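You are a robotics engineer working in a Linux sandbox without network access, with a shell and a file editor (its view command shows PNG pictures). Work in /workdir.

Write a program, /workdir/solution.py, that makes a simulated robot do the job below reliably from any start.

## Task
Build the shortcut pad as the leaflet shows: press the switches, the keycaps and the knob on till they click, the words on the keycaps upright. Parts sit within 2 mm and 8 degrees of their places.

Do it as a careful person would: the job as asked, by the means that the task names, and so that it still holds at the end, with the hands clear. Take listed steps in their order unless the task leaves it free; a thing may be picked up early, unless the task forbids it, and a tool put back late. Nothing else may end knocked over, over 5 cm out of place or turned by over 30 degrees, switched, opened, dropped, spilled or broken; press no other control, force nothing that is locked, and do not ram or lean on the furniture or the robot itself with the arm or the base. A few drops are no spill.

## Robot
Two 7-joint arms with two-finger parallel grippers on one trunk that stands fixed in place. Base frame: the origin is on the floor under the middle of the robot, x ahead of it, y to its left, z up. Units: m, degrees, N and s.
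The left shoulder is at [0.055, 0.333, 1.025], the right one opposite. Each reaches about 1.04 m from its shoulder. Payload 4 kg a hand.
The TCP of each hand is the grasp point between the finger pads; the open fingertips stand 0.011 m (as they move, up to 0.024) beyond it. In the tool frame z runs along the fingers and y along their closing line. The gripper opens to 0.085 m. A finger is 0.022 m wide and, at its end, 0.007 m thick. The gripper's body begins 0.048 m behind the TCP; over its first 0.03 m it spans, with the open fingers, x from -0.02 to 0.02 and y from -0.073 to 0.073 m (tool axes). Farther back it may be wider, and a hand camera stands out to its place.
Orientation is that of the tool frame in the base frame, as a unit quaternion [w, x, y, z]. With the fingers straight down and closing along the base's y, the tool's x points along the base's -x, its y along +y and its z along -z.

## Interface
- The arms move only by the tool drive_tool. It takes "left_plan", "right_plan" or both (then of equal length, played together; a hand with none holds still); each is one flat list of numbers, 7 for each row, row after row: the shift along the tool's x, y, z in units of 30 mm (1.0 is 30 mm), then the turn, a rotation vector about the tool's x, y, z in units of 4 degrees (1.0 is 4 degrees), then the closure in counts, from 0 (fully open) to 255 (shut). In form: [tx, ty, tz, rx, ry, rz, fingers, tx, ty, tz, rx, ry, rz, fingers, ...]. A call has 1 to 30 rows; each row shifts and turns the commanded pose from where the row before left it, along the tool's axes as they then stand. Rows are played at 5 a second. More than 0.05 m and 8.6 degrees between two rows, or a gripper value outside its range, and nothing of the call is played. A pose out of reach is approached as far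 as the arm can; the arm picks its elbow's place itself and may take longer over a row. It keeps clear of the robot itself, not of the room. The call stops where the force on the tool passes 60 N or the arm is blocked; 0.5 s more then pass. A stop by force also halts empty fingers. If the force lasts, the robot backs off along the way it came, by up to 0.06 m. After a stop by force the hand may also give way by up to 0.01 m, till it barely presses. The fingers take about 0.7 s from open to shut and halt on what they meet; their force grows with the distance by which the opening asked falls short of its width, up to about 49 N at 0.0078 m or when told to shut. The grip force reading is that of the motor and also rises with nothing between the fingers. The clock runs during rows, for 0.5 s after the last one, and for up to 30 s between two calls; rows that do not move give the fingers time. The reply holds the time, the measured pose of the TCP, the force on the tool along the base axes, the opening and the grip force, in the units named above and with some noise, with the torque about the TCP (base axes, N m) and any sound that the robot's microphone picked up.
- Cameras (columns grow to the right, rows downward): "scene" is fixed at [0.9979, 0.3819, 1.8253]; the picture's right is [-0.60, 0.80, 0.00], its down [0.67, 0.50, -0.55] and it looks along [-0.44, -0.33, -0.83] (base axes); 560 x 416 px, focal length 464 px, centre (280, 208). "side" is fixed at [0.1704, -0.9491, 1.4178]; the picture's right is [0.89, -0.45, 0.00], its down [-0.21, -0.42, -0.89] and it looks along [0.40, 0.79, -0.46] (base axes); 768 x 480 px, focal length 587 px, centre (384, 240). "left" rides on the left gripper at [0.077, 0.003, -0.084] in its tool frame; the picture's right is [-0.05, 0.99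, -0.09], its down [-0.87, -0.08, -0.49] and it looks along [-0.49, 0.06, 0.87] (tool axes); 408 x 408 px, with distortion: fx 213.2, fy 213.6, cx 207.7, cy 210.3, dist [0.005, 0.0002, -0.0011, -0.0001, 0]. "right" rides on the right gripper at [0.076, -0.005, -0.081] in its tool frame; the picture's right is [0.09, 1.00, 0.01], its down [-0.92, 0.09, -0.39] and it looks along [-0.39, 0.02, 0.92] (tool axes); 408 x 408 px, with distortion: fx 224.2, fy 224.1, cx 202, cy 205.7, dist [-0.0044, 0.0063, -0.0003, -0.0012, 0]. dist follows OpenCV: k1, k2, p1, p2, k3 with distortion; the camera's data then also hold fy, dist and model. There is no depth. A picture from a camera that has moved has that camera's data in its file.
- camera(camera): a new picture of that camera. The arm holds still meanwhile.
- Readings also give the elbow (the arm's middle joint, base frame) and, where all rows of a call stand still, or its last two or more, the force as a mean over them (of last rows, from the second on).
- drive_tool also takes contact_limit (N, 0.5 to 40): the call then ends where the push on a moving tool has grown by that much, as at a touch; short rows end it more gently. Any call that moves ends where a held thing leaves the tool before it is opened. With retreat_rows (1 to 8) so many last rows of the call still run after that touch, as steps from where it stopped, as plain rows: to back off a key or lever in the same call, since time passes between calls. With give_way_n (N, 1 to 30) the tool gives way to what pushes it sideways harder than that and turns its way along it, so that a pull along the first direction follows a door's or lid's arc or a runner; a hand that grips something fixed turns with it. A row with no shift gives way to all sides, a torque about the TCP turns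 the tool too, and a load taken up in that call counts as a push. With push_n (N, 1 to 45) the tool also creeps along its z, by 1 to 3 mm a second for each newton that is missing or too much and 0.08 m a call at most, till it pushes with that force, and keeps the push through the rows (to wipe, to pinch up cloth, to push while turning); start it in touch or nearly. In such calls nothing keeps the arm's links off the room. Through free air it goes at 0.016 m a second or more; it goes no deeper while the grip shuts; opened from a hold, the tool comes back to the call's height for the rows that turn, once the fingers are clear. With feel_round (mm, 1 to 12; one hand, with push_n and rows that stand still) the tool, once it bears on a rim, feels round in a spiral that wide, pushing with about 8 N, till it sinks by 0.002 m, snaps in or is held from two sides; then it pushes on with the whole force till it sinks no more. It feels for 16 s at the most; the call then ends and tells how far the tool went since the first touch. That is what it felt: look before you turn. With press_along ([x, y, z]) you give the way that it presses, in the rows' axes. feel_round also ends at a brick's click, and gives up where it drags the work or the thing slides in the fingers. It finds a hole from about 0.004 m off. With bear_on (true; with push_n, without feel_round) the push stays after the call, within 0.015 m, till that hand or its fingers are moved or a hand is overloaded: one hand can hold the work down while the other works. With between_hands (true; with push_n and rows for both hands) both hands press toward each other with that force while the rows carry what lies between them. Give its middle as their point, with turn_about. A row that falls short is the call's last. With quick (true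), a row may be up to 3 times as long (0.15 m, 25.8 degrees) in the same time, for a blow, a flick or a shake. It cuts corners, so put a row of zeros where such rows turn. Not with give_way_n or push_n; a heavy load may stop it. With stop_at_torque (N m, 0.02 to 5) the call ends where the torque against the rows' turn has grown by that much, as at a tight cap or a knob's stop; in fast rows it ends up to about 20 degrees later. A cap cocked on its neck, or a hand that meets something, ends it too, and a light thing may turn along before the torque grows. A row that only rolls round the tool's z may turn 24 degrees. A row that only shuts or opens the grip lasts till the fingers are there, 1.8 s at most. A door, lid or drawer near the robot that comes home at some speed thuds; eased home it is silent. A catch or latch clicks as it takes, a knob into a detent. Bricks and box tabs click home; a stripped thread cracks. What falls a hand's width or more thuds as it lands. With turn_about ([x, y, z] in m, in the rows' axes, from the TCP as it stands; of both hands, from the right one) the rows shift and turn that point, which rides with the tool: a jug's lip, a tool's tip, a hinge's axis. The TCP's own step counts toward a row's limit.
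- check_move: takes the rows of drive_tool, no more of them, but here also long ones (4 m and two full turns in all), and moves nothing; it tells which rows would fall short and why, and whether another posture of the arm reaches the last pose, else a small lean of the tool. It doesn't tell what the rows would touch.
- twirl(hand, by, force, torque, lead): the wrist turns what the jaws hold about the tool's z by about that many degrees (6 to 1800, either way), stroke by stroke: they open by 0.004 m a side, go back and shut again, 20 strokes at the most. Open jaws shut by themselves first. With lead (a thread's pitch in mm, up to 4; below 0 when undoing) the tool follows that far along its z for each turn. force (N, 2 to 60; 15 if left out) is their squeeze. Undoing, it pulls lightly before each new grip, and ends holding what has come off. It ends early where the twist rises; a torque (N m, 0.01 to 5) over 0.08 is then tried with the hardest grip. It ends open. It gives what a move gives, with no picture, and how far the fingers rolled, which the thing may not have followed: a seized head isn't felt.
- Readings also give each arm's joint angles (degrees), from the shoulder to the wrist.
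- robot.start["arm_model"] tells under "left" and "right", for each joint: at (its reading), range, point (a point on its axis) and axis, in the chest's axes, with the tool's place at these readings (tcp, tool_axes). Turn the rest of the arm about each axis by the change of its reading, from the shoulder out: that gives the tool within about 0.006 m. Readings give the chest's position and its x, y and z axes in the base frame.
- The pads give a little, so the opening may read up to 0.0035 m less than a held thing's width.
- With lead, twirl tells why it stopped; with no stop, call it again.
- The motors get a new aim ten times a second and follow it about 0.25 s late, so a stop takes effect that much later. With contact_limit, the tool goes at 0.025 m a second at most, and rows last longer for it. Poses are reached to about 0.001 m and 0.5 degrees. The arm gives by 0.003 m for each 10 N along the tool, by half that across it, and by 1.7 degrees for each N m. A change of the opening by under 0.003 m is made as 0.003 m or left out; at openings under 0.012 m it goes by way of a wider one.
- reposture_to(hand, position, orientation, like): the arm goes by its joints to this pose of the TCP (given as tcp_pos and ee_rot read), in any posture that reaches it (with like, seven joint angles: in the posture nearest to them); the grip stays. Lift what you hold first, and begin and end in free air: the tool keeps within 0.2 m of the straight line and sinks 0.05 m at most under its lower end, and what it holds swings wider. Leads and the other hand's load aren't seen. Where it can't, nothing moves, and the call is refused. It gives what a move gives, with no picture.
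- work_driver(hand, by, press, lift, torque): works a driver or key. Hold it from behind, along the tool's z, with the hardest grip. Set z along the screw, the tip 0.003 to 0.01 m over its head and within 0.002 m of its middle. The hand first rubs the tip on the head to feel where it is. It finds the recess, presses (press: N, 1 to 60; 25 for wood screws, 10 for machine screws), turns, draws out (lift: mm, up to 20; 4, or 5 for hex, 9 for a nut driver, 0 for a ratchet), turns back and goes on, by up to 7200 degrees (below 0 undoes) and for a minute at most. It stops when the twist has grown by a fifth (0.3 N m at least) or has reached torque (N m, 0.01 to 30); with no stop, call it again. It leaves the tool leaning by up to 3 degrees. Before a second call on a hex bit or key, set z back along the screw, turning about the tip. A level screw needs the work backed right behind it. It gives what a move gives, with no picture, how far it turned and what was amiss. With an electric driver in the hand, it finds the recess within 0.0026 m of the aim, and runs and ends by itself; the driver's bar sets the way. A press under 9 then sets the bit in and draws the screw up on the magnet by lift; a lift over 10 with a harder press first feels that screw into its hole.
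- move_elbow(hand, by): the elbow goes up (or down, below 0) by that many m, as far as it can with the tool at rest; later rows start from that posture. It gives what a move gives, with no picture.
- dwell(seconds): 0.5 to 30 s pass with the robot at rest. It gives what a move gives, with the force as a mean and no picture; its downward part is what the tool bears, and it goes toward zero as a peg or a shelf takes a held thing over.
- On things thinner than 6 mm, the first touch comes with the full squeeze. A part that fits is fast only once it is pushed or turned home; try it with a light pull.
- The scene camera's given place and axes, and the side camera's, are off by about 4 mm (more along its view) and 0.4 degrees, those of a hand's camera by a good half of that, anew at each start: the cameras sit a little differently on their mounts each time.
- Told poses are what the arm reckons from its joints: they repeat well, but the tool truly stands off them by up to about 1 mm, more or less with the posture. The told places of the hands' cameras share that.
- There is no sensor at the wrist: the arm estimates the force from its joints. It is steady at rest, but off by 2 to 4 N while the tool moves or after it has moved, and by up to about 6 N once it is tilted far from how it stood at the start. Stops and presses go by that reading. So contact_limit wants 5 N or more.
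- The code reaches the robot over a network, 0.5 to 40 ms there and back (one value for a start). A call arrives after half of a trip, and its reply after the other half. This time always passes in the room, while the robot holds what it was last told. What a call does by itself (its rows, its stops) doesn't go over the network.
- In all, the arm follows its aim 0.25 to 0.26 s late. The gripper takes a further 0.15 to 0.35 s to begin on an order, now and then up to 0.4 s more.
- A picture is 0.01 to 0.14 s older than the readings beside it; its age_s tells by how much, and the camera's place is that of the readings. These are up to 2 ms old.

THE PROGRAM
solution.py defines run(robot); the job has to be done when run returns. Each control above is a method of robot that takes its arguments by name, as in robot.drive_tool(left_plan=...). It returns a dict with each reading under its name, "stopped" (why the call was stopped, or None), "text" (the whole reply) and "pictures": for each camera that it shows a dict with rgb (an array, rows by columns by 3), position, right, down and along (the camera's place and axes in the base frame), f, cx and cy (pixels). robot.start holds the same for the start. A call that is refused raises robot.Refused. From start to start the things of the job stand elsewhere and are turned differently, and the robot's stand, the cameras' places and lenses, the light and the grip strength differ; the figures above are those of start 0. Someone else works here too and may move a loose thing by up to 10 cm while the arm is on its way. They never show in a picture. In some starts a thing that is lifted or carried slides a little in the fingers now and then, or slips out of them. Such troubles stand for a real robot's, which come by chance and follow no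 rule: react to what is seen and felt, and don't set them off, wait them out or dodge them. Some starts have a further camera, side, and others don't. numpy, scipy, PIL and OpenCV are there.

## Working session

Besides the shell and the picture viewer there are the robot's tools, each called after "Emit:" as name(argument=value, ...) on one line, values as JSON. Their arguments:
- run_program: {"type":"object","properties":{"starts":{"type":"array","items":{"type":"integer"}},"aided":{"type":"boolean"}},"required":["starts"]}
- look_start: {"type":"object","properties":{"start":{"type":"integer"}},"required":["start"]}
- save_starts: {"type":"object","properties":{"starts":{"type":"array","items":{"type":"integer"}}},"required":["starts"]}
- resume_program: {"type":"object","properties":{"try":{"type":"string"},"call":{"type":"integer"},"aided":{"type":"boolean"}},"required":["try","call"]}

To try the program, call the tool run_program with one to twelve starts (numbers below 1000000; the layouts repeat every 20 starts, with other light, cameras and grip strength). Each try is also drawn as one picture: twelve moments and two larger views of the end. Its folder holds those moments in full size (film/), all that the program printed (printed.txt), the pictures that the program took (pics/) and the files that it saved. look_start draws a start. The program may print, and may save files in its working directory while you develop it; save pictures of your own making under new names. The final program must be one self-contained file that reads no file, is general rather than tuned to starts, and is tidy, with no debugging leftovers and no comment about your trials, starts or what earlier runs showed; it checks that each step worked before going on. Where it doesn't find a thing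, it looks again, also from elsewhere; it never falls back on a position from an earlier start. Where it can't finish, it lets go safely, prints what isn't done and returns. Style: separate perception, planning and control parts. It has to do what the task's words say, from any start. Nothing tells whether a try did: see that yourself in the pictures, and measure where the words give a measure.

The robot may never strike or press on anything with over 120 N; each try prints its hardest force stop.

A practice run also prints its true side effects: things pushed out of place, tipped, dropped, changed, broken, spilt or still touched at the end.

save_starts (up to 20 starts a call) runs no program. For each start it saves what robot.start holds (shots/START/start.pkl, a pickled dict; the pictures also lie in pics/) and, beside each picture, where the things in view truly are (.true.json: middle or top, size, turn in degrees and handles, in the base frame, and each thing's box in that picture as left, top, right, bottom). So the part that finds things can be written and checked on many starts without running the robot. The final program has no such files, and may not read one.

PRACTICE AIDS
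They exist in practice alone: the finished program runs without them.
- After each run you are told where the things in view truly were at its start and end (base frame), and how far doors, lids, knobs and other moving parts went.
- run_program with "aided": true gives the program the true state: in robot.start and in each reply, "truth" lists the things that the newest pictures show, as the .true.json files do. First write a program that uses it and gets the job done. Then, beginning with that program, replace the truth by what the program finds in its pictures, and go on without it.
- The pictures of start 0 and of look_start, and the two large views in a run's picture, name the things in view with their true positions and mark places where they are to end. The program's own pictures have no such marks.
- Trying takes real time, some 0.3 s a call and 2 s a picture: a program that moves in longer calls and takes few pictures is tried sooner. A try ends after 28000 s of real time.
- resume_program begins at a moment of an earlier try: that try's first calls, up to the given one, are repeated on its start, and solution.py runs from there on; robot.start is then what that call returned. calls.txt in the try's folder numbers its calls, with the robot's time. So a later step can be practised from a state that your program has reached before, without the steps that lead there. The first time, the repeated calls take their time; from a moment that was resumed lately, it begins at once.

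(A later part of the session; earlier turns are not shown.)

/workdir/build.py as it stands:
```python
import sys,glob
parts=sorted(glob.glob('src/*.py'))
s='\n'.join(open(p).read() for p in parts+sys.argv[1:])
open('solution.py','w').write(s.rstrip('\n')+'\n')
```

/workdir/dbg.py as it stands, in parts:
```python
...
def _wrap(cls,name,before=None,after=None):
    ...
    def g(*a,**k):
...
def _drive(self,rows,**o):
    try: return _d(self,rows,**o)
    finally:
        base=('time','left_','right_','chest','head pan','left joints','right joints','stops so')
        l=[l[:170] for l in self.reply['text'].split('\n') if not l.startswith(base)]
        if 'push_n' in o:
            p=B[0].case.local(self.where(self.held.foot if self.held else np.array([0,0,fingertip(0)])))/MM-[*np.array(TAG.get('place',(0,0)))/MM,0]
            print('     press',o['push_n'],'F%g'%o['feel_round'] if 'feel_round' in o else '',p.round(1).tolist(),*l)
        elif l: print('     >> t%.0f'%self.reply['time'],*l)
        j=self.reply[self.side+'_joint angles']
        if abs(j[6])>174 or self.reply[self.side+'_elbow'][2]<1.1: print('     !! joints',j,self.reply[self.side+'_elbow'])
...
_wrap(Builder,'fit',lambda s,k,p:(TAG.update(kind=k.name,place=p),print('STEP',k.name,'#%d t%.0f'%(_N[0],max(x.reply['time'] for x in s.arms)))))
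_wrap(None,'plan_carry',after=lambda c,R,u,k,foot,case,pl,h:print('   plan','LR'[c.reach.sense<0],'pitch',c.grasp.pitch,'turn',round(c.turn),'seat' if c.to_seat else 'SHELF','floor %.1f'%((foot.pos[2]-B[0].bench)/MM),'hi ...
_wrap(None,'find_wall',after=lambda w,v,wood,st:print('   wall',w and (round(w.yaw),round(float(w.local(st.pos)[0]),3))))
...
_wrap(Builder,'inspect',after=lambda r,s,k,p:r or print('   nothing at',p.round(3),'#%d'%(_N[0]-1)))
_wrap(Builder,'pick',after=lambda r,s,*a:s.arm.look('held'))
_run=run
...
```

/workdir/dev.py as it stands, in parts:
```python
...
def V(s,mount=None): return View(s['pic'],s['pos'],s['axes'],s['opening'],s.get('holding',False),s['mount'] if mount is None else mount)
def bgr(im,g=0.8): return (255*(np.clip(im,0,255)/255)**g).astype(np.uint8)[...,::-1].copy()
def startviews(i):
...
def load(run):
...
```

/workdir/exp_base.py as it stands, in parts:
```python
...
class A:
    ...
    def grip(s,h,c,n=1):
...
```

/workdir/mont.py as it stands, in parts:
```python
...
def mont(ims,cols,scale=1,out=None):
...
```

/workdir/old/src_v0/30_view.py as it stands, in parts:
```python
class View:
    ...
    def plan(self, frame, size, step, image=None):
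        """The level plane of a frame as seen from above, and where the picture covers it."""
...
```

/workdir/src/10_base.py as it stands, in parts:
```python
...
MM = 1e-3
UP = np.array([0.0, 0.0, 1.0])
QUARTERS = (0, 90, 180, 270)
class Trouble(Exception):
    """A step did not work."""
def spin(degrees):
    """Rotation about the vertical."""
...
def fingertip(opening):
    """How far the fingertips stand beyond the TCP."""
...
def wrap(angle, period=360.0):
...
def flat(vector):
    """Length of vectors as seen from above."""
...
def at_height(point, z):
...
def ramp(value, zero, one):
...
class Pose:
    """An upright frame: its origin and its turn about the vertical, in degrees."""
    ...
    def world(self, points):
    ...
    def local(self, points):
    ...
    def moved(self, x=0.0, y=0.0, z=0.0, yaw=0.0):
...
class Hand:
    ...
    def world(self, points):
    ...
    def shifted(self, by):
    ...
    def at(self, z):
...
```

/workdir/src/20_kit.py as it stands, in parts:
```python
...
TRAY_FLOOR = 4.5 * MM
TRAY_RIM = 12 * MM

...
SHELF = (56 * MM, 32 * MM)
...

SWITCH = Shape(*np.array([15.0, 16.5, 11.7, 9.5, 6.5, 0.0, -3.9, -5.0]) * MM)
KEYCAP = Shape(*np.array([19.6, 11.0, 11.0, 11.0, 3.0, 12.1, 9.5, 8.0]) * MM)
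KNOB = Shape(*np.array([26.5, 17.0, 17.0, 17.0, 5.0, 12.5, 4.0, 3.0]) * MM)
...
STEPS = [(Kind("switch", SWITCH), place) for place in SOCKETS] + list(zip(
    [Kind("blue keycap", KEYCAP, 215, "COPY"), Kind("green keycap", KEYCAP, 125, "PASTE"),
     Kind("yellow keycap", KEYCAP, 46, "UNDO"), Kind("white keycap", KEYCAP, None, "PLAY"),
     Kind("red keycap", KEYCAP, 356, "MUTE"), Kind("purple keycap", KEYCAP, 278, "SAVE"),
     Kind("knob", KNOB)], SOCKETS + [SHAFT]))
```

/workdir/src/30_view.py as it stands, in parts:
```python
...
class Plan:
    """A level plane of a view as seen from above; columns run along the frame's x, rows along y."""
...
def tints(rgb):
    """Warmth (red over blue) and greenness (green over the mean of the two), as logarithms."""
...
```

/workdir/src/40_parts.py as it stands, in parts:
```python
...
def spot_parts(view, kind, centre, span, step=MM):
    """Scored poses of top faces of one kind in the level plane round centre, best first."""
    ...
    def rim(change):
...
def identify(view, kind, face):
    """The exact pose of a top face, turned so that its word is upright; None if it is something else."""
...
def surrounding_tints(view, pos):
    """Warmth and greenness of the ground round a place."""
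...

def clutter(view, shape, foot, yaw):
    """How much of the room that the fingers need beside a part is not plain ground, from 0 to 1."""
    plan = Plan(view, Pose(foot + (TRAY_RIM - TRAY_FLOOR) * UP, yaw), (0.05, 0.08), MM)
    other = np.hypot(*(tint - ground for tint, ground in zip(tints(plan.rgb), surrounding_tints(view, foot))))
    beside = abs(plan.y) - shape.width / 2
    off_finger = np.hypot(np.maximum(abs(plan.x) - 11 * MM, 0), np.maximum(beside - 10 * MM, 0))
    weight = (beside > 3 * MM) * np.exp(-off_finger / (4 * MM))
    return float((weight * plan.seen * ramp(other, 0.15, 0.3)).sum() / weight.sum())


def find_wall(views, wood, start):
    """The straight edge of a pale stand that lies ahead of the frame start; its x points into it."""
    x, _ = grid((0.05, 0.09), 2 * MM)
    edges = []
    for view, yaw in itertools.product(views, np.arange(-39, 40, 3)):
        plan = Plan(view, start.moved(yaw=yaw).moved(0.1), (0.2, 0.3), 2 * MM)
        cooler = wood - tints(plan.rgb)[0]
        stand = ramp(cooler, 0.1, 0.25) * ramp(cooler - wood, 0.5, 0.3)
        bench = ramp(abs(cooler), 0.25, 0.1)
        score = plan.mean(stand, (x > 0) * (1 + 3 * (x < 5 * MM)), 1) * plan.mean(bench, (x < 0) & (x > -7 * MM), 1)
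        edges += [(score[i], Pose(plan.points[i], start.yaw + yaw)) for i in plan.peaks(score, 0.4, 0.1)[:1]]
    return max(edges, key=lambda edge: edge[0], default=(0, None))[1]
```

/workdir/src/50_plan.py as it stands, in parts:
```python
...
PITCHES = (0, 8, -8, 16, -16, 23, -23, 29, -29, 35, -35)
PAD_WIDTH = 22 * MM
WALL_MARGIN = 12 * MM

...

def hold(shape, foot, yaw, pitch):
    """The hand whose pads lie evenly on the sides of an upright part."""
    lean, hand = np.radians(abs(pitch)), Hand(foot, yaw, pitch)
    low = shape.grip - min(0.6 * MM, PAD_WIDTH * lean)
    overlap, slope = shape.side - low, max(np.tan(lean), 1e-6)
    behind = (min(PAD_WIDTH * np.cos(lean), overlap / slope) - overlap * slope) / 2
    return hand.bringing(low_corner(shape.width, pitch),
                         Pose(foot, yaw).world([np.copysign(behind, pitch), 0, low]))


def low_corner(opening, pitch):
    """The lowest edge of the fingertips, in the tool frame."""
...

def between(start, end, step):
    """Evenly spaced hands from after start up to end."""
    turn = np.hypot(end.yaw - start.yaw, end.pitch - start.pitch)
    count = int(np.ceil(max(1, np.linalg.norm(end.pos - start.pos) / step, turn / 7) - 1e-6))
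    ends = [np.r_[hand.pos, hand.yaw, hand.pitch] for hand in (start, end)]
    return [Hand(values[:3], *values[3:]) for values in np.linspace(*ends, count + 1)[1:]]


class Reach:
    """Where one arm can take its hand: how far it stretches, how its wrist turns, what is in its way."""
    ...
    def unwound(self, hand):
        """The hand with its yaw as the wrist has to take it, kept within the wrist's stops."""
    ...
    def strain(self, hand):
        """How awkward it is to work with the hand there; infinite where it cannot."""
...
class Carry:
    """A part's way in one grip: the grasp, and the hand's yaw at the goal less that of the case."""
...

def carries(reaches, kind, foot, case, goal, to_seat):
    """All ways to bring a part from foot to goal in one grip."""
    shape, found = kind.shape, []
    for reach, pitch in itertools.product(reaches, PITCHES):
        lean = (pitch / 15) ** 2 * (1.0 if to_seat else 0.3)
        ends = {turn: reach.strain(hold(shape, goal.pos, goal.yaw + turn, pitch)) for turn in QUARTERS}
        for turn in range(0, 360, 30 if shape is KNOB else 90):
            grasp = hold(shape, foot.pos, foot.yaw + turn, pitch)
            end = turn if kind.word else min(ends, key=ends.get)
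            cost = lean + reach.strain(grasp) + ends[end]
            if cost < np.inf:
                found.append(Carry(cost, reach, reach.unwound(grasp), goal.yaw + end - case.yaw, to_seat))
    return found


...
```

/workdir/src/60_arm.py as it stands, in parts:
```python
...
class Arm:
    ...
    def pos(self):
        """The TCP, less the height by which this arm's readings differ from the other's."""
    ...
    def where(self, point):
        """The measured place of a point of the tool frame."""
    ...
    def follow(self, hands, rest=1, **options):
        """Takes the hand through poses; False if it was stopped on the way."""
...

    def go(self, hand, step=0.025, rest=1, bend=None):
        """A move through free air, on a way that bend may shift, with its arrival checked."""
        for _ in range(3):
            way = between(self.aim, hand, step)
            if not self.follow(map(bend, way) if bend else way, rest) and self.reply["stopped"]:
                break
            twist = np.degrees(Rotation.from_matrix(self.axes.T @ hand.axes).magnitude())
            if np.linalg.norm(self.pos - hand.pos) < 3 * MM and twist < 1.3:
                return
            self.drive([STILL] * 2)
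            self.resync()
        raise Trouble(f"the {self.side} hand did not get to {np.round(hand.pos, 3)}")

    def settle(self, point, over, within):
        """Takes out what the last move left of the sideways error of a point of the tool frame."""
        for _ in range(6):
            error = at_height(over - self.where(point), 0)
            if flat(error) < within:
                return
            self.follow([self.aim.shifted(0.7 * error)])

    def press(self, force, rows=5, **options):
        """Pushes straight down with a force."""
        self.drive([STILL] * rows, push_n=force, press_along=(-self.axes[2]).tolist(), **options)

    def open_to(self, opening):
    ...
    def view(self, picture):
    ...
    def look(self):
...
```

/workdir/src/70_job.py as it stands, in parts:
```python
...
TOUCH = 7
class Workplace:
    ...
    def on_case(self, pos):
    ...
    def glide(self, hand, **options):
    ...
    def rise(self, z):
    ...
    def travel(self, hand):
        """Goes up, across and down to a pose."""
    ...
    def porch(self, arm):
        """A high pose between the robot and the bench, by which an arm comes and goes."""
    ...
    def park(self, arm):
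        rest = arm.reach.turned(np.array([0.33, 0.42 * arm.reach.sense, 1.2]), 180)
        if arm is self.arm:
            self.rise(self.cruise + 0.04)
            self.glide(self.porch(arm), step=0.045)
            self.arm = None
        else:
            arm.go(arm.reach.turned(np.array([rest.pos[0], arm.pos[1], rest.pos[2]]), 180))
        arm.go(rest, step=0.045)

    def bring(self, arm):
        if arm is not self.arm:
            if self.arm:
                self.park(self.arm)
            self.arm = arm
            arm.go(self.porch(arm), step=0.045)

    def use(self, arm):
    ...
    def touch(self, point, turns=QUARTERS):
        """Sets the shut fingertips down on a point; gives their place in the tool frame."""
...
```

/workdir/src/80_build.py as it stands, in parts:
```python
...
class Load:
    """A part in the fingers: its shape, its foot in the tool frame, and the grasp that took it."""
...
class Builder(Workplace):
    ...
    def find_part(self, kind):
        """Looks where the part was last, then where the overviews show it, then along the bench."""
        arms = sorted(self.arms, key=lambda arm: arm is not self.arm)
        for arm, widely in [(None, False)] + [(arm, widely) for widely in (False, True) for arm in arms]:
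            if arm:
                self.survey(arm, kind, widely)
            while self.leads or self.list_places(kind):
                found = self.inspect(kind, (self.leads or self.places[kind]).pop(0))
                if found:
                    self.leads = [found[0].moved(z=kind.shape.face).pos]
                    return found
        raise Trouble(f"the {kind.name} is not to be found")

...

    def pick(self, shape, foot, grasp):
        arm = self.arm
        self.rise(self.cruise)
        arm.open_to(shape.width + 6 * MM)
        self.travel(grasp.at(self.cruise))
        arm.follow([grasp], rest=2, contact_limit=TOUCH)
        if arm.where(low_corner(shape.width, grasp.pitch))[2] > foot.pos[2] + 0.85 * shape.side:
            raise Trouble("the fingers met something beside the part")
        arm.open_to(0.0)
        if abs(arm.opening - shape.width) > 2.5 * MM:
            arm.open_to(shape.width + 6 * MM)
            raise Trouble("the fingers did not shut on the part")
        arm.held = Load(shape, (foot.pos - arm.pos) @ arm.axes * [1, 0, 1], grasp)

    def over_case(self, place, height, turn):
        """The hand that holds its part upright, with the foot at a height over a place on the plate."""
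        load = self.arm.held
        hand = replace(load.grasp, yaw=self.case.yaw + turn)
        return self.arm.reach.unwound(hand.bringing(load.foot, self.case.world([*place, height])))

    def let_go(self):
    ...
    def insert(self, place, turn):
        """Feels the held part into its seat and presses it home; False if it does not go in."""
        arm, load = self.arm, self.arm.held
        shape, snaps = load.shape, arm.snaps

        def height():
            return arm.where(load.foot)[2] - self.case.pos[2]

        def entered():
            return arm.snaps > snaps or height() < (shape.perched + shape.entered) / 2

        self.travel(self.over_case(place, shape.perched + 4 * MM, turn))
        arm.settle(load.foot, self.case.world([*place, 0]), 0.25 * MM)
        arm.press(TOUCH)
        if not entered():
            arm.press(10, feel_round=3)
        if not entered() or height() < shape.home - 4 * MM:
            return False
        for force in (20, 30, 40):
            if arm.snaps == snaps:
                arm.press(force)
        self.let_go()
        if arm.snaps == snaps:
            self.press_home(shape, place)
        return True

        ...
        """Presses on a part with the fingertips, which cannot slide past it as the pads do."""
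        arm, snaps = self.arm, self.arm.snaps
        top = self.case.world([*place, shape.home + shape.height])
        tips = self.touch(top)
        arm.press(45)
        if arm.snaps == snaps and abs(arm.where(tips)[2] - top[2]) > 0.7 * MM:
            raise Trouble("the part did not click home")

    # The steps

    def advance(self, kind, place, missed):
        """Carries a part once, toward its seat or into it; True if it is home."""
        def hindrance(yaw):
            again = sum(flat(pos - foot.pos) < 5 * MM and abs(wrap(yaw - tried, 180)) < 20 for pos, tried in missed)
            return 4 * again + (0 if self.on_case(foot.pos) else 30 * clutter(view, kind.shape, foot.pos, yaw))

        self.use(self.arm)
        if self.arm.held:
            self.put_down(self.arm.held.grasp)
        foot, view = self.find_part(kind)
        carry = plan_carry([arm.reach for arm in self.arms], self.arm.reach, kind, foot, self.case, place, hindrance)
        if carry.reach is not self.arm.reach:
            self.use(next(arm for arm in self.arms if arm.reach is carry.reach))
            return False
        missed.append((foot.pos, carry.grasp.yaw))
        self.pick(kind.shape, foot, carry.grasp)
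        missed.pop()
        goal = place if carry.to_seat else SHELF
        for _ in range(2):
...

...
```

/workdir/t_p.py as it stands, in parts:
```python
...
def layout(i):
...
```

```bash
cd /workdir && grep -v '^$' runs/016_start4/printed.txt | cut -c1-150 | head -120; echo; grep -v '^$' runs/016_start5/printed.txt | cut -c1-130 | head -100
```

```text
STEP switch #1 t25
  fit_case #1 [506.1, -45.5, 879.2, -111.1, 100.0, 0.0, -0.0, -0.0, -0.1, -0.0, -0.0] [0.38]
     press 7  [98.8, -18.1, 1.2]
  fit_case #8 [485.6, -39.9, 880.2, -110.8, 100.0, -0.8, 2.2, -1.4, 0.1, 0.1, -0.2] [0.98 1.   1.   1.   1.   1.  ]
   survey right False
   wall (-99, -0.068)
   plan R pitch 0 turn 0 seat floor 4.5 hind 0.3/0.5
     press 7  [-0.3, -0.1, -1.7]
     press 10 F3 [-0.4, -0.3, -5.4] the right tool went since the first touch: [-0.0002, 0.0003, -0.0007] heard: snap stopped in row 5 (right hand): i
STEP switch #16 t102
   plan R pitch 0 turn 0 seat floor 4.5 hind 0.0/0.5
     press 7  [-0.3, -0.5, -2.9]
     press 20  [-0.5, -0.6, -4.0] heard: snap
STEP switch #19 t136
   plan R pitch -8 turn 0 seat floor 4.5 hind 0.9/0.1
     press 7  [-0.7, -0.1, -5.5] heard: snap
STEP switch #22 t166
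   plan R pitch -8 turn 0 seat floor 4.5 hind 0.3/0.6
  TROUBLE #22 t178 the fingers met something beside the part
switch: the fingers met something beside the part
   plan R pitch -8 turn 0 seat floor 4.5 hind 4.3/0.6
  TROUBLE #23 t190 the fingers met something beside the part
switch: the fingers met something beside the part
   plan R pitch -8 turn 0 seat floor 4.5 hind 8.3/0.6
  TROUBLE #24 t203 the fingers met something beside the part
switch: the fingers met something beside the part
   plan R pitch -8 turn 0 seat floor 4.5 hind 12.3/0.6
  TROUBLE #25 t215 the fingers met something beside the part
switch: the fingers met something beside the part
   plan R pitch -8 turn 0 seat floor 4.5 hind 16.3/0.6
  TROUBLE #26 t227 the fingers met something beside the part
switch: the fingers met something beside the part
   plan R pitch -8 turn 0 seat floor 4.5 hind 20.3/0.6
  TROUBLE #27 t239 the fingers met something beside the part
switch: the fingers met something beside the part
   plan R pitch -8 turn 0 seat floor 4.5 hind 24.3/0.5
  TROUBLE #28 t252 the fingers met something beside the part
switch: the fingers met something beside the part
   plan R pitch -8 turn 0 seat floor 4.5 hind 28.3/0.6
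     press 7  [-0.4, -0.0, -1.5]
     press 10 F3 [-0.4, -0.5, -5.3] the right tool went since the first touch: [-0.0005, 0.0003, -0.0039] heard: snap stopped in row 5 (right hand): i
STEP switch #32 t286
   plan R pitch 0 turn 0 seat floor 4.5 hind 0.0/0.0
     press 7  [-0.3, -0.2, -4.2]
     press 20  [-0.3, -0.5, -5.3] heard: snap
STEP switch #35 t312
   plan R pitch 0 turn 0 seat floor 4.5 hind 0.5/0.5
     press 7  [0.3, -0.1, -1.8]
     press 10 F3 [-0.1, -0.6, -5.5] the right tool went since the first touch: [-0.0004, 0.0003, -0.0037] heard: snap stopped in row 5 (right hand): i
STEP blue keycap #38 t337
   survey right False
   survey left False
     press 7  [100.0, -17.6, -0.2]
  fit_case #49 [484.4, -40.0, 880.0, -110.7, 100.0, -2.8, -0.2, 0.3, 0.0, 0.0, 0.2] [0.99 1.   1.   1.   0.96 0.98]
   plan L pitch 0 turn 270 seat floor 4.5 hind 0.5/0.4
     press 7  [0.0, -0.2, 9.2]
     press 20  [0.1, -0.2, 9.1]
     press 30  [0.1, -0.1, 9.0]
     press 40  [0.0, -0.3, 7.9] heard: snap
STEP green keycap #59 t448
   plan L pitch 0 turn 0 seat floor 4.5 hind 0.5/0.7
     press 7  [0.2, 0.2, 9.0]
     press 20  [0.4, 0.2, 8.9]
     press 30  [0.6, 0.3, 8.7]
     press 40  [0.5, -0.3, 7.7] heard: snap
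STEP yellow keycap #62 t479
   plan L pitch 0 turn 0 seat floor 4.5 hind 0.2/0.8
     press 7  [0.1, -0.2, 9.9]
     press 20  [-0.0, -0.1, 9.7]
     press 30  [0.1, -0.1, 9.6]
     press 40  [-0.3, -0.5, 8.6] heard: snap
STEP white keycap #65 t516
   plan L pitch -8 turn 90 seat floor 4.5 hind 2.5/6.1
     >> t529 stopped in row 2 (left hand): the force on the tool changed by as much as was asked; the commanded pose now lies on the row's line, as fa
     press 7  [-0.0, 1.5, 9.1]
     press 20  [-0.1, 1.0, 8.7]
     press 30  [0.1, 0.9, 8.5]
     press 40  [-0.5, 0.5, 7.6] heard: snap
STEP red keycap #68 t557
   plan L pitch 0 turn 270 seat floor 4.5 hind 0.0/0.0
     press 7  [0.2, -0.5, 9.2]
     press 20  [0.2, -0.4, 9.0]
     press 30  [0.2, -0.4, 8.9]
     press 40  [-0.1, -0.5, 8.0] heard: snap
STEP purple keycap #71 t599
   plan L pitch 0 turn 90 seat floor 4.5 hind 0.0/0.3
     press 7  [0.4, -0.2, 9.2]
     press 20  [0.4, -0.2, 9.1]
     press 30  [0.4, -0.2, 9.0]
     press 40  [0.1, -0.7, 8.1] heard: snap
STEP knob #74 t636
   plan L pitch 0 turn 270 seat floor 4.5 hind 0.0/0.5
     press 7  [-0.8, -0.1, 3.9]
     press 20  [-0.7, -0.0, 3.4]
     press 30  [-0.9, 0.3, 3.3]
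     press 40  [-1.1, 0.6, 1.4] heard: snap
END pics 77 real 1005 

STEP switch #1 t24
     press 7  [100.5, -18.5, 0.5]
  fit_case #6 [680.0, 149.5, 876.2, -81.4, 100.0, -2.7, 1.7, -0.6, 0.1, 0.1, 0.2] [1. 1. 1. 1. 1. 1.]
   survey left False
   survey right False
     press 7  [100.3, -8.9, 4.7]
  fit_case #16 [680.3, 150.1, 876.6, -81.1, 100.0, 0.3, 1.0, -2.8, 0.2, 0.2, -0.1] [1.   0.   0.   1.   0.97 1.  ]
   wall (-87, -0.044)
   plan L pitch 8 turn 270 seat floor 4.5 hind 0.1/0.3
   plan L pitch 8 turn 270 seat floor 4.5 hind 0.1/0.3
     press 7  [0.2, 0.2, -1.4]
     press 10 F3 [6.3, -5.3, -3.2] the left tool went since the first touch: [-0.0049, -0.007, -0.0021]
     press 20  [6.3, -5.3, -3.3]
     press 30  [6.3, -5.2, -3.3]
     press 40  [6.3, -5.2, -3.3]
     press 7  [-1.5, 1.2, 11.1] heard: snap
     press 45  [-3.7, 2.4, 7.0]
STEP switch #25 t177
   plan L pitch 16 turn 270 seat floor 4.5 hind 0.1/0.0
     press 7  [-0.4, 0.6, -1.2]
     press 10 F3 [-0.7, -0.3, -5.1] the left tool went since the first touch: [-0.0008, 0.0003, -0.0038] stopped in row 5 (left ha
     press 20  [-0.7, -0.2, -5.2] heard: snap
STEP switch #28 t215
   plan L pitch 16 turn 270 seat floor 4.5 hind 0.5/0.5
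     press 7  [0.2, 0.4, -5.2]
     press 20  [0.2, 0.4, -5.2] heard: snap
STEP switch #31 t242
   plan L pitch 16 turn 270 seat floor 4.5 hind 0.1/0.1
     press 7  [-0.2, 0.6, -1.0]
     press 10 F3 [-0.1, -0.5, -5.7] the left tool went since the first touch: [-0.0014, 0.0001, -0.0048] stopped in row 5 (left ha
     press 20  [0.0, -0.3, -5.8] heard: snap
STEP switch #34 t279
   plan L pitch 16 turn 270 seat floor 4.5 hind 0.0/0.0
     press 7  [0.3, 0.6, -1.6]
     press 10 F3 [-0.3, -0.0, -5.4] the left tool went since the first touch: [-0.0005, 0.0006, -0.0038] heard: snap stopped in ro
STEP switch #37 t309
   plan L pitch 35 turn 270 SHELF floor 4.5 hind 0.4/2.6
     press 7  [42.1, 50.4, 0.5]
   plan L pitch 8 turn 270 seat floor 20.0 hind 0.0/0.0
     press 7  [-0.4, 0.0, -5.5]
     press 20  [-0.3, 0.1, -5.6] heard: snap
STEP blue keycap #43 t360
   survey left False
   plan L pitch 0 turn 270 seat floor 4.5 hind 3.2/5.8
     >> t392 stopped in row 3 (left hand): the force on the tool changed by as much as was asked; the commanded pose now lies on t
  TROUBLE #49 t392 the fingers met something beside the part
blue keycap: the fingers met something beside the part
   plan L pitch 0 turn 0 seat floor 4.5 hind 5.8/7.3
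     >> t407 stopped in row 3 (left hand): the force on the tool changed by as much as was asked; the commanded pose now lies on t
  TROUBLE #50 t407 the fingers met something beside the part
blue keycap: the fingers met something beside the part
   plan L pitch 0 turn 270 seat floor 4.5 hind 7.2/9.8
     >> t422 stopped in row 3 (left hand): the force on the tool changed by as much as was asked; the commanded pose now lies on t
  TROUBLE #51 t422 the fingers met something beside the part
blue keycap: the fingers met something beside the part
   plan L pitch 0 turn 0 seat floor 4.5 hind 9.9/11.2
     >> t438 stopped in row 2 (left hand): the force on the tool changed by as much as was asked; the commanded pose now lies on t
  TROUBLE #52 t438 the fingers met something beside the part
blue keycap: the fingers met something beside the part
   plan L pitch 0 turn 270 seat floor 4.5 hind 11.3/13.8
     >> t453 stopped in row 2 (left hand): the force on the tool changed by as much as was asked; the commanded pose now lies on t
  TROUBLE #53 t453 the fingers met something beside the part
blue keycap: the fingers met something beside the part
   plan L pitch 0 turn 0 seat floor 4.5 hind 13.9/15.2
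     >> t468 stopped in row 3 (left hand): the force on the tool changed by as much as was asked; the commanded pose now lies on t
  TROUBLE #54 t468 the fingers met something beside the part
blue keycap: the fingers met something beside the part
   plan L pitch 0 turn 270 seat floor 4.5 hind 15.2/17.9
     >> t484 stopped in row 2 (left hand): the force on the tool changed by as much as was asked; the commanded pose now lies on t
  TROUBLE #55 t484 the fingers met something beside the part
blue keycap: the fingers met something beside the part
   plan L pitch 0 turn 0 seat floor 4.5 hind 17.9/19.2
     >> t499 stopped in row 3 (left hand): the force on the tool changed by as much as was asked; the commanded pose now lies on t
  TROUBLE #56 t499 the fingers met something beside the part
blue keycap: the fingers met something beside the part
   plan L pitch 0 turn 270 seat floor 4.5 hind 19.2/21.9
     >> t514 stopped in row 3 (left hand): the force on the tool changed by as much as was asked; the commanded pose now lies on t
  TROUBLE #57 t514 the fingers met something beside the part
blue keycap: the fingers met something beside the part
   plan L pitch 0 turn 0 seat floor 4.5 hind 21.9/23.2
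     >> t530 stopped in row 3 (left hand): the force on the tool changed by as much as was asked; the commanded pose now lies on t
  TROUBLE #58 t530 the fingers met something beside the part
blue keycap: the fingers met something beside the part
   plan L pitch 0 turn 270 seat floor 4.5 hind 23.2/25.9
     >> t545 stopped in row 3 (left hand): the force on the tool changed by as much as was asked; the commanded pose now lies on t
  TROUBLE #59 t545 the fingers met something beside the part
blue keycap: the fingers met something beside the part
   plan L pitch 0 turn 0 seat floor 4.5 hind 25.9/27.2
     >> t561 stopped in row 3 (left hand): the force on the tool changed by as much as was asked; the commanded pose now lies on t
  TROUBLE #60 t561 the fingers met something beside the part
blue keycap: the fingers met something beside the part
  TROUBLE #60 t561 the blue keycap could not be fitted
Stopped: the blue keycap could not be fitted. Not fitted: blue keycap, green keycap, yellow keycap, white keycap, red keycap, purp
END pics 61 real 733 
```

```bash
cd /workdir && grep -v '^$' runs/016_start5/printed.txt | sed -n '12p;21p' | cut -c1-330; python3 - <<'E'
from dev import *
A=load('016_start4'); B=load('016_start5')
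ims=[bgr(V(s).rgb)[40:300,70:340] for s in (A[22],A[30],A[65],B[49],B[23],B[24],B[38],B[41])]
mont(ims,4,1.3,'pics/a.png')
for S in A,B:
  for s in S:
    if s['tag']=='held':
        t=min([t for t in s['truth'] if 'centre' in t],key=lambda t:np.linalg.norm(s['pos']-t['centre']))
        f=at_height(t['centre'],t['foot_top_z'][0]); print(s['file'][-7:-4],t['name'][:5],(s['foot']/MM).round(1),((f-s['pos'])@s['axes']/MM).round(1),t['tilt'],s['opening'],end=' | ')
E
```

```text
     press 10 F3 [6.3, -5.3, -3.2] the left tool went since the first touch: [-0.0049, -0.007, -0.0021]
     press 10 F3 [-0.7, -0.3, -5.1] the left tool went since the first touch: [-0.0008, 0.0003, -0.0038] stopped in row 5 (left hand): it sank and bears again, or is held from two sides; the commanded pose is now the measured one
014 key s [ 0.5  0.  31.3] [ 0.1 -0.3 31. ] 0 0.0149 | 017 key s [-0.4 -0.  30.6] [-1.1 -1.  30.3] 0 0.0152 | 020 key s [ 1.6  0.  31.6] [ 0.7 -0.9 31.4] 1 0.0152 | 030 key s [ 2.9 -0.  33.9] [ 3.3 -0.8 33.6] 0 0.0149 | 033 key s [-0.6 -0.  30.9] [-1.3 -1.4 30.6] 0 0.0152 | 036 key s [-0. -0. 31.] [-0.4 -0.3 30.7] 0 0.0152 | 057 blue  [ 0.7  0.  28.2] [ 1.3 -0.3 27.9] 0 0.02 | Traceback (most recent call last):
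  File "<stdin>", line 8, in <module>
ValueError: min() iterable argument is empty
```

View /workdir/pics/a.png

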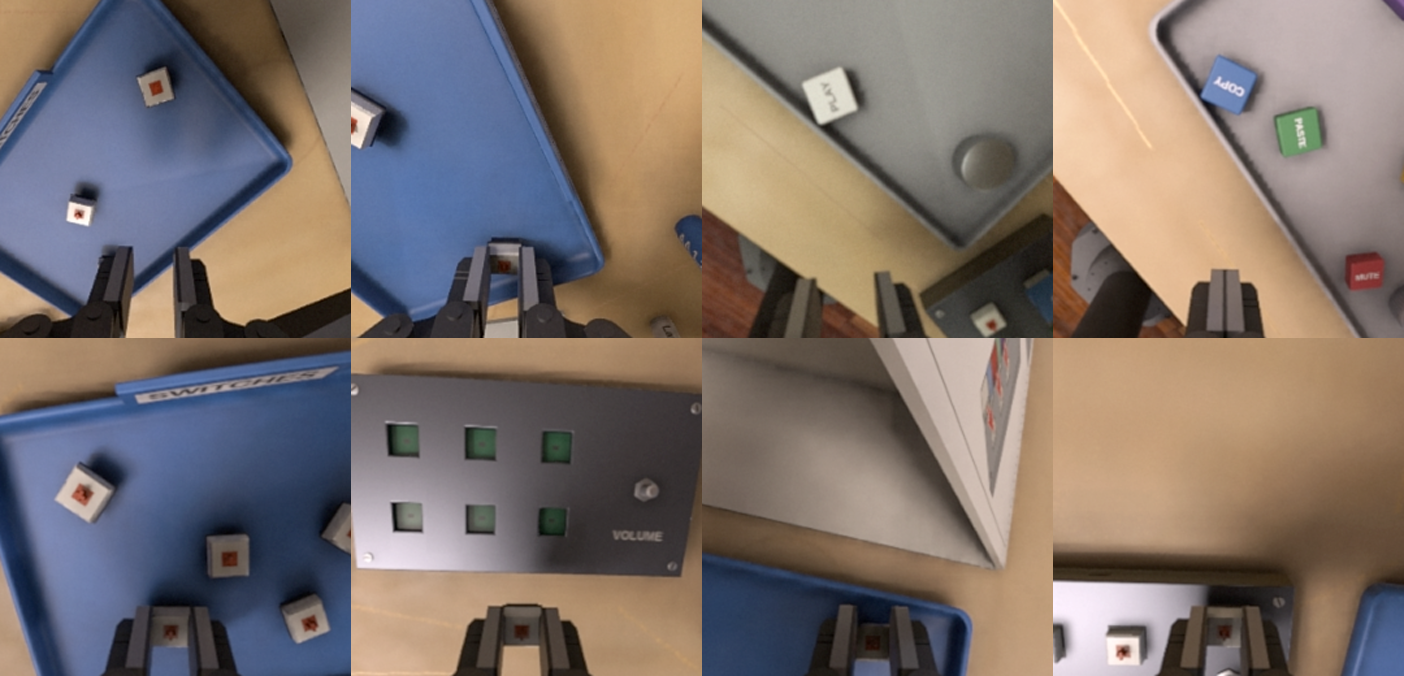

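```bash
cd /workdir && tail -n 5 runs/016_start5/calls.txt | cut -c1-250; python3 - <<'E'
from t_p import *
A=load('016_start4'); B=load('016_start5')
for S in A[58:],B:
  for s in S:
    if s['tag']=='held':
        T=[t for t in s['truth'] if 'centre' in t and np.linalg.norm(s['pos']-t['centre'])<.035 and 'tray' not in t['name']]
        print(s['file'][-7:-4],(s['foot']/MM).round(1)[[0,2]],[(((at_height(t['centre'],t['foot_top_z'][0])-s['pos'])@s['axes']/MM).round(1)[[0,2]],t['tilt']) for t in T],s['opening'],end=' | ')
print()
for i in range(20):
    v,T=startviews(i); _,case,P=layout(i); o=[]
    for t in {t['name']:t for t in T if 'tray' in t['name']}.values():
        f=Pose(np.array(t['centre']),t['yaw'])
        for n,p in P:
            d=(np.array(t['size'][:2])/2-abs(f.local(p.pos)[:2]))/MM
            if 0<d.min() and d.max()<30: o.append('%s %s %d'%(n[:3],d.round().astype(int),wrap(p.yaw-f.yaw,90)))
    if o: print(i,o)
s=B[49]; v=V(s); t=[t for t in s['truth'] if 'blue' in t['name']][0]; tr=[t for x in B for t in x['truth'] if t['name']=='keycap tray'][0]; print(tr)
p=Plan(v,Pose(at_height(t['centre'],tr['foot_top_z'][0]+.014),tr['yaw']),(.08,.08),.2*MM); cv2.imwrite('pics/a.png',bgr(p.rgb)[::-1])
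print(Pose(np.array(tr['centre']),tr['yaw']).local(t['centre']))
E
```

```text
322 558.0 s drive_tool
323 560.7 s drive_tool
324 562.2 s drive_tool
325 564.9 s drive_tool
326 567.2 s drive_tool
060 [-0.1 27.9] [] 0.02 | 063 [-0.2 26.6] [] 0.02 | 066 [ 1.1 34.4] [] 0.0204 | 069 [ 0.7 26.6] [] 0.02 | 072 [ 0.4 27.4] [(array([-0.2, 27.1]), 0)] 0.02 | 075 [-0.1 29.5] [] 0.0268 | 023 [-0.1 30.1] [(array([ 0.4, 29.8]), 0)] 0.0166 | 026 [-7.2 31.4] [(array([-7.4, 31.1]), 0)] 0.0151 | 029 [-7.  31.5] [(array([-6.9, 31.2]), 0)] 0.0151 | 032 [-7.1 32.3] [(array([-6.3, 32.2]), 0)] 0.0151 | 035 [-7.5 32. ] [(array([-7.3, 31.7]), 0)] 0.0151 | 038 [-13.2  29.8] [(array([-12.6,  29.9]), 0)] 0.0151 | 041 [-1.2 31.8] [(array([-1.2, 31. ]), 1)] 0.0151 | 
3 ['swi [29 21] -22']
8 ['swi [26 23] 1']
9 ['swi [26 25] -17']
{'name': 'keycap tray', 'centre': [0.641, 0.386, 0.871], 'size': [0.251, 0.137, 0.028], 'yaw': -80.0, 'tilt': 0, 'foot_top_z': [0.857, 0.885]}
[-0.08514771 -0.05098889 -0.005     ]
```

View /workdir/pics/a.png

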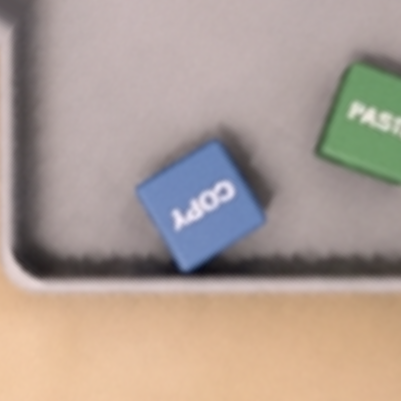

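```bash
cd /workdir && python3 - <<'E'
def sub(p,*pairs):
    s=open(p).read()
    for a,b in pairs:
        if isinstance(a,tuple): a=s[s.index(a[0]):s.index(a[1])] if a[1] else s[s.index(a[0]):]
        assert s.count(a)==1,(p,a,s.count(a)); s=s.replace(a,b)
    open(p,'w').write(s)
import inspect
open('ed.py','w').write('''def sub(p,*pairs):
    import glob
    p=p if '.' in p else glob.glob('/workdir/src/%s*'%p)[0]
    s=open(p).read()
    for a,b in pairs:
        if isinstance(a,tuple): i=s.index(a[0]); a=s[i:s.index(a[1],i)] if a[1] else s[i:]
        assert s.count(a)==1,(p,a,s.count(a)); s=s.replace(a,b)
    open(p,'w').write(s)
''')
from ed import sub
sub('20',("TRAY_RIM = 12 * MM","RIM_HEIGHT = 10 * MM\nRIM_WIDTH = 3 * MM"),("11.7, 9.5, 6.5,","11.7, 10.0, 7.2,"))
sub('40',(("def clutter(","def find_wall"),'''class Surroundings:
    """How far each point round a part lies from whatever is not plain ground, such as a tray's rim."""

    def __init__(self, view, shape, foot):
        self.foot = foot
        self.plan = plan = Plan(view, foot.moved(z=RIM_HEIGHT), (0.1, 0.1), 0.5 * MM)
        warmth, greenness = np.subtract(tints(plan.rgb), np.reshape(surrounding_tints(view, foot.pos), (2, 1, 1)))
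        level = plan.rgb.max(2)
        other = plan.seen & (np.hypot(warmth, greenness) > 0.22) & (level > 0.65 * np.median(level))
        camera = foot.local(view.pos)
        for x, y in ((0, 0), camera[:2] * RIM_HEIGHT / camera[2]):
            other &= np.maximum(abs(plan.x - x), abs(plan.y - y)) > shape.width / 2 + 2 * MM
        other = cv2.morphologyEx(other.astype(np.uint8), cv2.MORPH_OPEN, np.ones((7, 7), np.uint8))
        self.distance = np.minimum(cv2.distanceTransform(1 - other, cv2.DIST_L2, 5), 100) * plan.step

    def room(self, points):
        middle = len(self.distance) // 2
        column, row = np.clip(np.round(self.foot.local(points)[:, :2] / self.plan.step), -middle, middle).T.astype(int)
        return self.distance[row + middle, column + middle] - RIM_WIDTH

    def way_out(self):
        """The level direction in which there is most room."""
        ways = np.array([spin(yaw)[:, 0] for yaw in range(0, 360, 20)])
        return ways[self.room(self.foot.pos + 10 * MM * ways).argmax()]


'''))
sub('50',('''def hold(shape, foot, yaw, pitch):
    """The hand whose pads lie evenly on the sides of an upright part."""''','''def hold(shape, foot, yaw, pitch, offset):
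    """The hand whose pads lie on the sides of an upright part, off their middle by offset."""'''),
("[np.copysign(behind, pitch), 0, low]","[np.copysign(behind, pitch) + offset, 0, low]"),
("PAD_WIDTH = 22 * MM\n","OFFSETS = np.array([0, 4, -4, 8, -8, 12, -12]) * MM\nPAD_WIDTH = 22 * MM\nFINGER_GAP = 2.5 * MM\n"),
("turn / 7)","turn / 8)"),
("def between(",'''def crowding(around, shape, grasp):
    """How likely the open fingers are to land on something beside the part, from 0 to 1."""
    pad, tip = shape.width / 2 + FINGER_GAP, fingertip(shape.width)
    points = grasp.world([[x * half, side * (pad + thick), tip - up] for x in (-1, 0, 1) for side in (-1, 1)
                          for half, thick, up in np.array([(11, 0, 0), (11, 7, 0), (7.5, 13.5, 6), (11, 7, 20),
                                                           (7.5, 13.5, 20)]) * MM])
    low = ramp(points[:, 2] - around.foot.pos[2], RIM_HEIGHT + MM, RIM_HEIGHT - 3 * MM)
    return float((ramp(around.room(points), 2.5 * MM, -1.5 * MM) * (0.15 + 0.85 * low)).max())


def between('''),
(("def carries(",None),'''def grips(shape, to_seat):
    """The pitches and offsets at which a part is held well enough, each with its cost."""
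    for pitch, offset in itertools.product(PITCHES, OFFSETS):
        bearing = min(PAD_WIDTH, (shape.side - shape.grip) / np.tan(np.radians(abs(pitch) + 1e-3)))
        if abs(offset) <= max(bearing / 2 + (-2 if to_seat or shape is KNOB else 2) * MM, 0):
            yield pitch, offset, (pitch / 17) ** 2 * (1.0 if to_seat else 0.3) + (offset / (8 * MM)) ** 2


def carries(reaches, kind, foot, case, goal, to_seat):
    """All ways to bring a part from foot to goal in one grip."""
    shape = kind.shape
    for reach, (pitch, offset, cost) in itertools.product(reaches, grips(shape, to_seat)):
        ends = {turn: reach.strain(hold(shape, goal.pos, goal.yaw + turn, pitch, offset)) for turn in QUARTERS}
        for turn in range(0, 360, 30 if shape is KNOB else 90):
            end = turn if kind.word else min(ends, key=ends.get)
            if ends[end] < np.inf:
                grasp = hold(shape, foot.pos, foot.yaw + turn, pitch, offset)
                total = cost + reach.strain(grasp) + ends[end]
                if total < np.inf:
                    yield Carry(total, reach, reach.unwound(grasp), goal.yaw + end - case.yaw, to_seat)


def plan_carry(reaches, in_use, kind, foot, case, place, hindrance):
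    """The best next carry: straight to the seat, or to the plate's free corner for a better grip."""
    def cost(carry, after):
        return carry.cost + 0.8 * (carry.reach is not after)

    seat = case.moved(*place, kind.shape.home)
    options = list(carries(reaches, kind, foot, case, seat, True))
    for turn in QUARTERS if kind.word else (0,):
        shelf = case.moved(*SHELF, yaw=turn)
        onward = list(carries(reaches, kind, shelf, case, seat, True))
        for reach in reaches:
            rest = 2.5 + min((cost(later, reach) for later in onward), default=20 + abs(wrap(turn)) / 10)
            options += [replace(carry, cost=carry.cost + rest)
                        for carry in carries([reach], kind, foot, case, shelf, False)]
    if not options:
        raise Trouble(f"the {kind.name} lies where no hand can grip it")
    return min(options, key=lambda carry: cost(carry, in_use) + hindrance(carry.grasp))
'''))
sub('60',(("    def settle(","    def press("),'''    def settle(self, point, place, within):
        """Takes out the error that the last move left between a point of the tool frame and its place."""
        for _ in range(5):
            error = place - self.where(point)
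            if np.linalg.norm(error / np.multiply(within, MM)) < 1:
                return
            self.follow([self.aim.shifted(0.7 * error * np.isfinite(within))], rest=0)

'''),("def go(self, hand, step=0.025, rest=1, bend=None):","def go(self, hand, rest=1, bend=None):"),("between(self.aim, hand, step)","between(self.aim, hand, 0.025 if self.held else 0.042)"))
sub('70',("self.glide(self.porch(arm), step=0.045)","self.glide(self.porch(arm))"),("arm.go(rest, step=0.045)","arm.go(rest)"),("arm.go(self.porch(arm), step=0.045)","arm.go(self.porch(arm))"))
sub('80',(("    def pick(","    def over_case"),'''    def pick(self, shape, around, grasp):
        """Grips a part; if the fingers cannot get down beside it, draws it away from what is there."""
        arm, foot, corner = self.arm, around.foot.pos, low_corner(shape.width, grasp.pitch)
        self.rise(self.cruise)
        arm.open_to(shape.width + 2 * FINGER_GAP)
        self.travel(grasp.at(self.cruise))
        if arm.follow([grasp.shifted(0.5 * MM * UP)], contact_limit=TOUCH):
            arm.settle(corner, grasp.world(corner), (1.2, 1.2, 0.6 if shape is SWITCH else 1.2))
        arm.open_to(0.0)
        gripped = abs(arm.opening - shape.width) < 2.5 * MM
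        if gripped and arm.where(corner)[2] < foot[2] + shape.side - 1.5 * MM:
            arm.held = Load(shape, (foot - arm.pos) @ arm.axes * [1, 0, 1], grasp)
            return
        if arm.opening > 3 * MM:
            arm.follow([arm.aim.shifted(10 * MM * around.way_out())], contact_limit=TOUCH)
        self.let_go()
        raise Trouble("the fingers got no good grip")

'''),("arm.settle(load.foot, self.case.world([*place, 0]), 0.25 * MM)","arm.settle(load.foot, self.case.world([*place, 0]), (0.3, 0.3, np.inf))"),
(("        for force in (20, 30, 40):","    # The steps"),'''        self.press_till_click(snaps)
        top = arm.where(load.foot) + shape.height * UP
        self.let_go()
        if arm.snaps == snaps:
            tips = self.touch(top)
            self.press_till_click(snaps)
            if arm.snaps == snaps and arm.where(tips)[2] > self.case.pos[2] + shape.home + shape.height + 0.6 * MM:
                raise Trouble("the part did not click home")
        return True

    def press_till_click(self, snaps):
        for force in (20, 32, 43):
            if self.arm.snaps == snaps:
                self.arm.press(force)

'''),
(("        def hindrance(yaw):","        self.use(self.arm)"),'''        def hindrance(grasp):
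            again = sum(1.0 + 3 * (np.linalg.norm(grasp.pos - other.pos) < 3 * MM) for other in missed
                        if flat(grasp.pos - other.pos) < 0.03 and abs(wrap(grasp.yaw - other.yaw, 180)) < 20)
            return again + (0 if self.on_case(foot.pos) else 8 * crowding(around, kind.shape, grasp))

'''),("        foot, view = self.find_part(kind)\n","        foot, view = self.find_part(kind)\n        around = Surroundings(view, kind.shape, foot)\n"),
("missed.append((foot.pos, carry.grasp.yaw))","missed.append(carry.grasp)"),("self.pick(kind.shape, foot, carry.grasp)","self.pick(kind.shape, around, carry.grasp)"),
("arms = sorted(self.arms, key=lambda arm: arm is not self.arm)","arms = self.arms if kind.shape is SWITCH else self.arms[::-1]"))
sub('dbg.py',("'hind %.1f/%.1f'%(h(c.grasp.yaw),h(c.grasp.yaw+90))","'hind %.1f'%h(c.grasp),'off %.0f'%(flat(c.grasp.pos-hold(k.shape,foot.pos,c.grasp.yaw,c.grasp.pitch,0).pos)/MM)"),
("_wrap(Builder,'pick',after=lambda r,s,*a:s.arm.look('held'))","_wrap(Builder,'pick',after=lambda r,s,*a:print('     held',(s.arm.held.foot/MM).round(1)[[0,2]],s.arm.opening))"),
("l=[l[:170] for l","l=[l.split('; the commanded')[0].replace('tool went since the first touch','went').replace('the force on the tool changed by as much as was asked','contact').replace('it sank and bears again, or is held from two sides','sank')[:170] for l"))
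E
cat > t_c.py <<'E'
from dev import *
K={k.name:k for k,_ in STEPS}; ims=[]
for r,ids in (('016_start4',(13,16,19,22,56,59,62,65,68,74)),('016_start5',(22,25,37,49))):
    S=load(r)
    for i in ids:
        s=S[i]; v=V(s); k=K[s['kind']]; case=Pose(*s['case']); z=case.pos[2]-.0155+k.shape.face; c=v.pos+s['axes'][:,2]*(z-v.pos[2])/s['axes'][2,2]
        f=identify(v,k,spot_parts(v,k,c,.07,.5*MM)[0][1]).moved(z=-k.shape.face); a=Surroundings(v,k.shape,f); R=[Reach('right'),Reach('left')]; t=time.time()
        cy=plan_carry(R,R[s['side']=='left'],k,f,case,s['place'],lambda g:8*crowding(a,k.shape,g)); g=cy.grasp
        print(i,g.pitch,round(flat(g.pos-hold(k.shape,f.pos,g.yaw,g.pitch,0).pos)/MM),cy.to_seat,round(crowding(a,k.shape,g),2),'%.1fs'%(time.time()-t),end=' | ')
        im=bgr(a.plan.rgb); im[abs(a.distance-RIM_WIDTH)<.3*MM]=(0,0,255); pad=k.shape.width/2+FINGER_GAP
        for sd in(1,-1): cv2.polylines(im,[(f.local(g.world([[x,sd*y,.0243] for x,y in((-.011,pad),(.011,pad),(.011,pad+.007),(-.011,pad+.007))]))[:,:2]/a.plan.step+len(im)//2).astype(np.int32)],True,(0,255,0))
        ims.append(im)
mont(ims,7,1,'pics/a.png')
E
python3 t_c.py
```

```text
13 0 0 True 0.0 0.1s | 16 0 0 True 0.0 0.1s | 19 0 0 True 0.0 0.1s | 22 0 0 True 0.0 0.1s | 56 0 4 True 0.0 0.5s | 59 0 0 True 0.0 0.5s | 62 0 0 True 0.0 0.5s | 65 -8 8 True 0.0 0.5s | 68 0 0 True 0.0 0.5s | 74 0 0 True 0.0 0.5s | 22 16 0 True 0.0 0.1s | 25 16 0 True 0.0 0.1s | 37 23 0 True 0.0 0.1s | 49 8 8 True 0.2 0.3s | 
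```

View /workdir/pics/a.png

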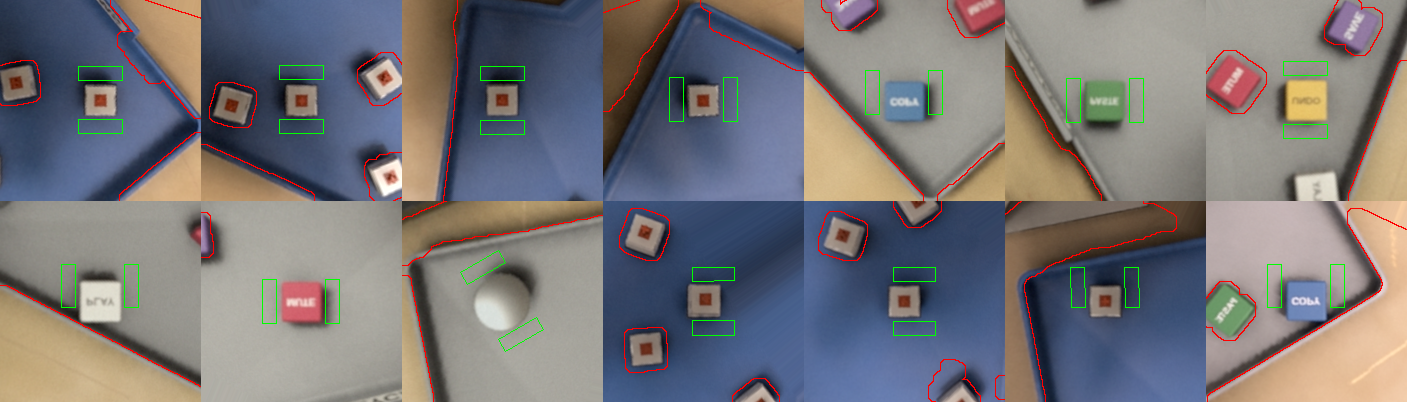

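```bash
cd /workdir && python3 - <<'E'
from ed import sub
sub('40',(("        warmth, greenness = np.subtract(","        camera = foot"),'''        (warmth, greenness), ground = tints(plan.rgb), surrounding_tints(view, foot.pos)
        lit = plan.rgb.max(2) > 0.65 * np.median(plan.rgb.max(2))
        tinted = np.hypot(warmth - ground[0], greenness - ground[1]) > 0.28
        other = plan.seen & (lit & tinted | (warmth > max(ground[0], 0) + 0.2))
'''))
sub('50',("ramp(around.room(points), 2.5 * MM, -1.5 * MM) * (0.15","ramp(around.room(points), 6 * MM, -1.5 * MM) ** 2 * (0.15"))
E
python3 t_c.py; python3 build.py dbg.py
```

```text
13 0 0 True 0.0 0.1s | 16 0 0 True 0.0 0.1s | 19 0 0 True 0.0 0.1s | 22 0 0 True 0.0 0.1s | 56 0 4 True 0.01 0.5s | 59 0 4 True 0.0 0.5s | 62 0 0 True 0.01 0.5s | 65 -8 8 True 0.22 0.5s | 68 0 0 True 0.0 0.6s | 74 0 0 True 0.0 0.5s | 22 16 0 True 0.0 0.1s | 25 16 0 True 0.0 0.1s | 37 16 0 True 0.0 0.1s | 49 -23 4 True 0.15 0.3s | 
```

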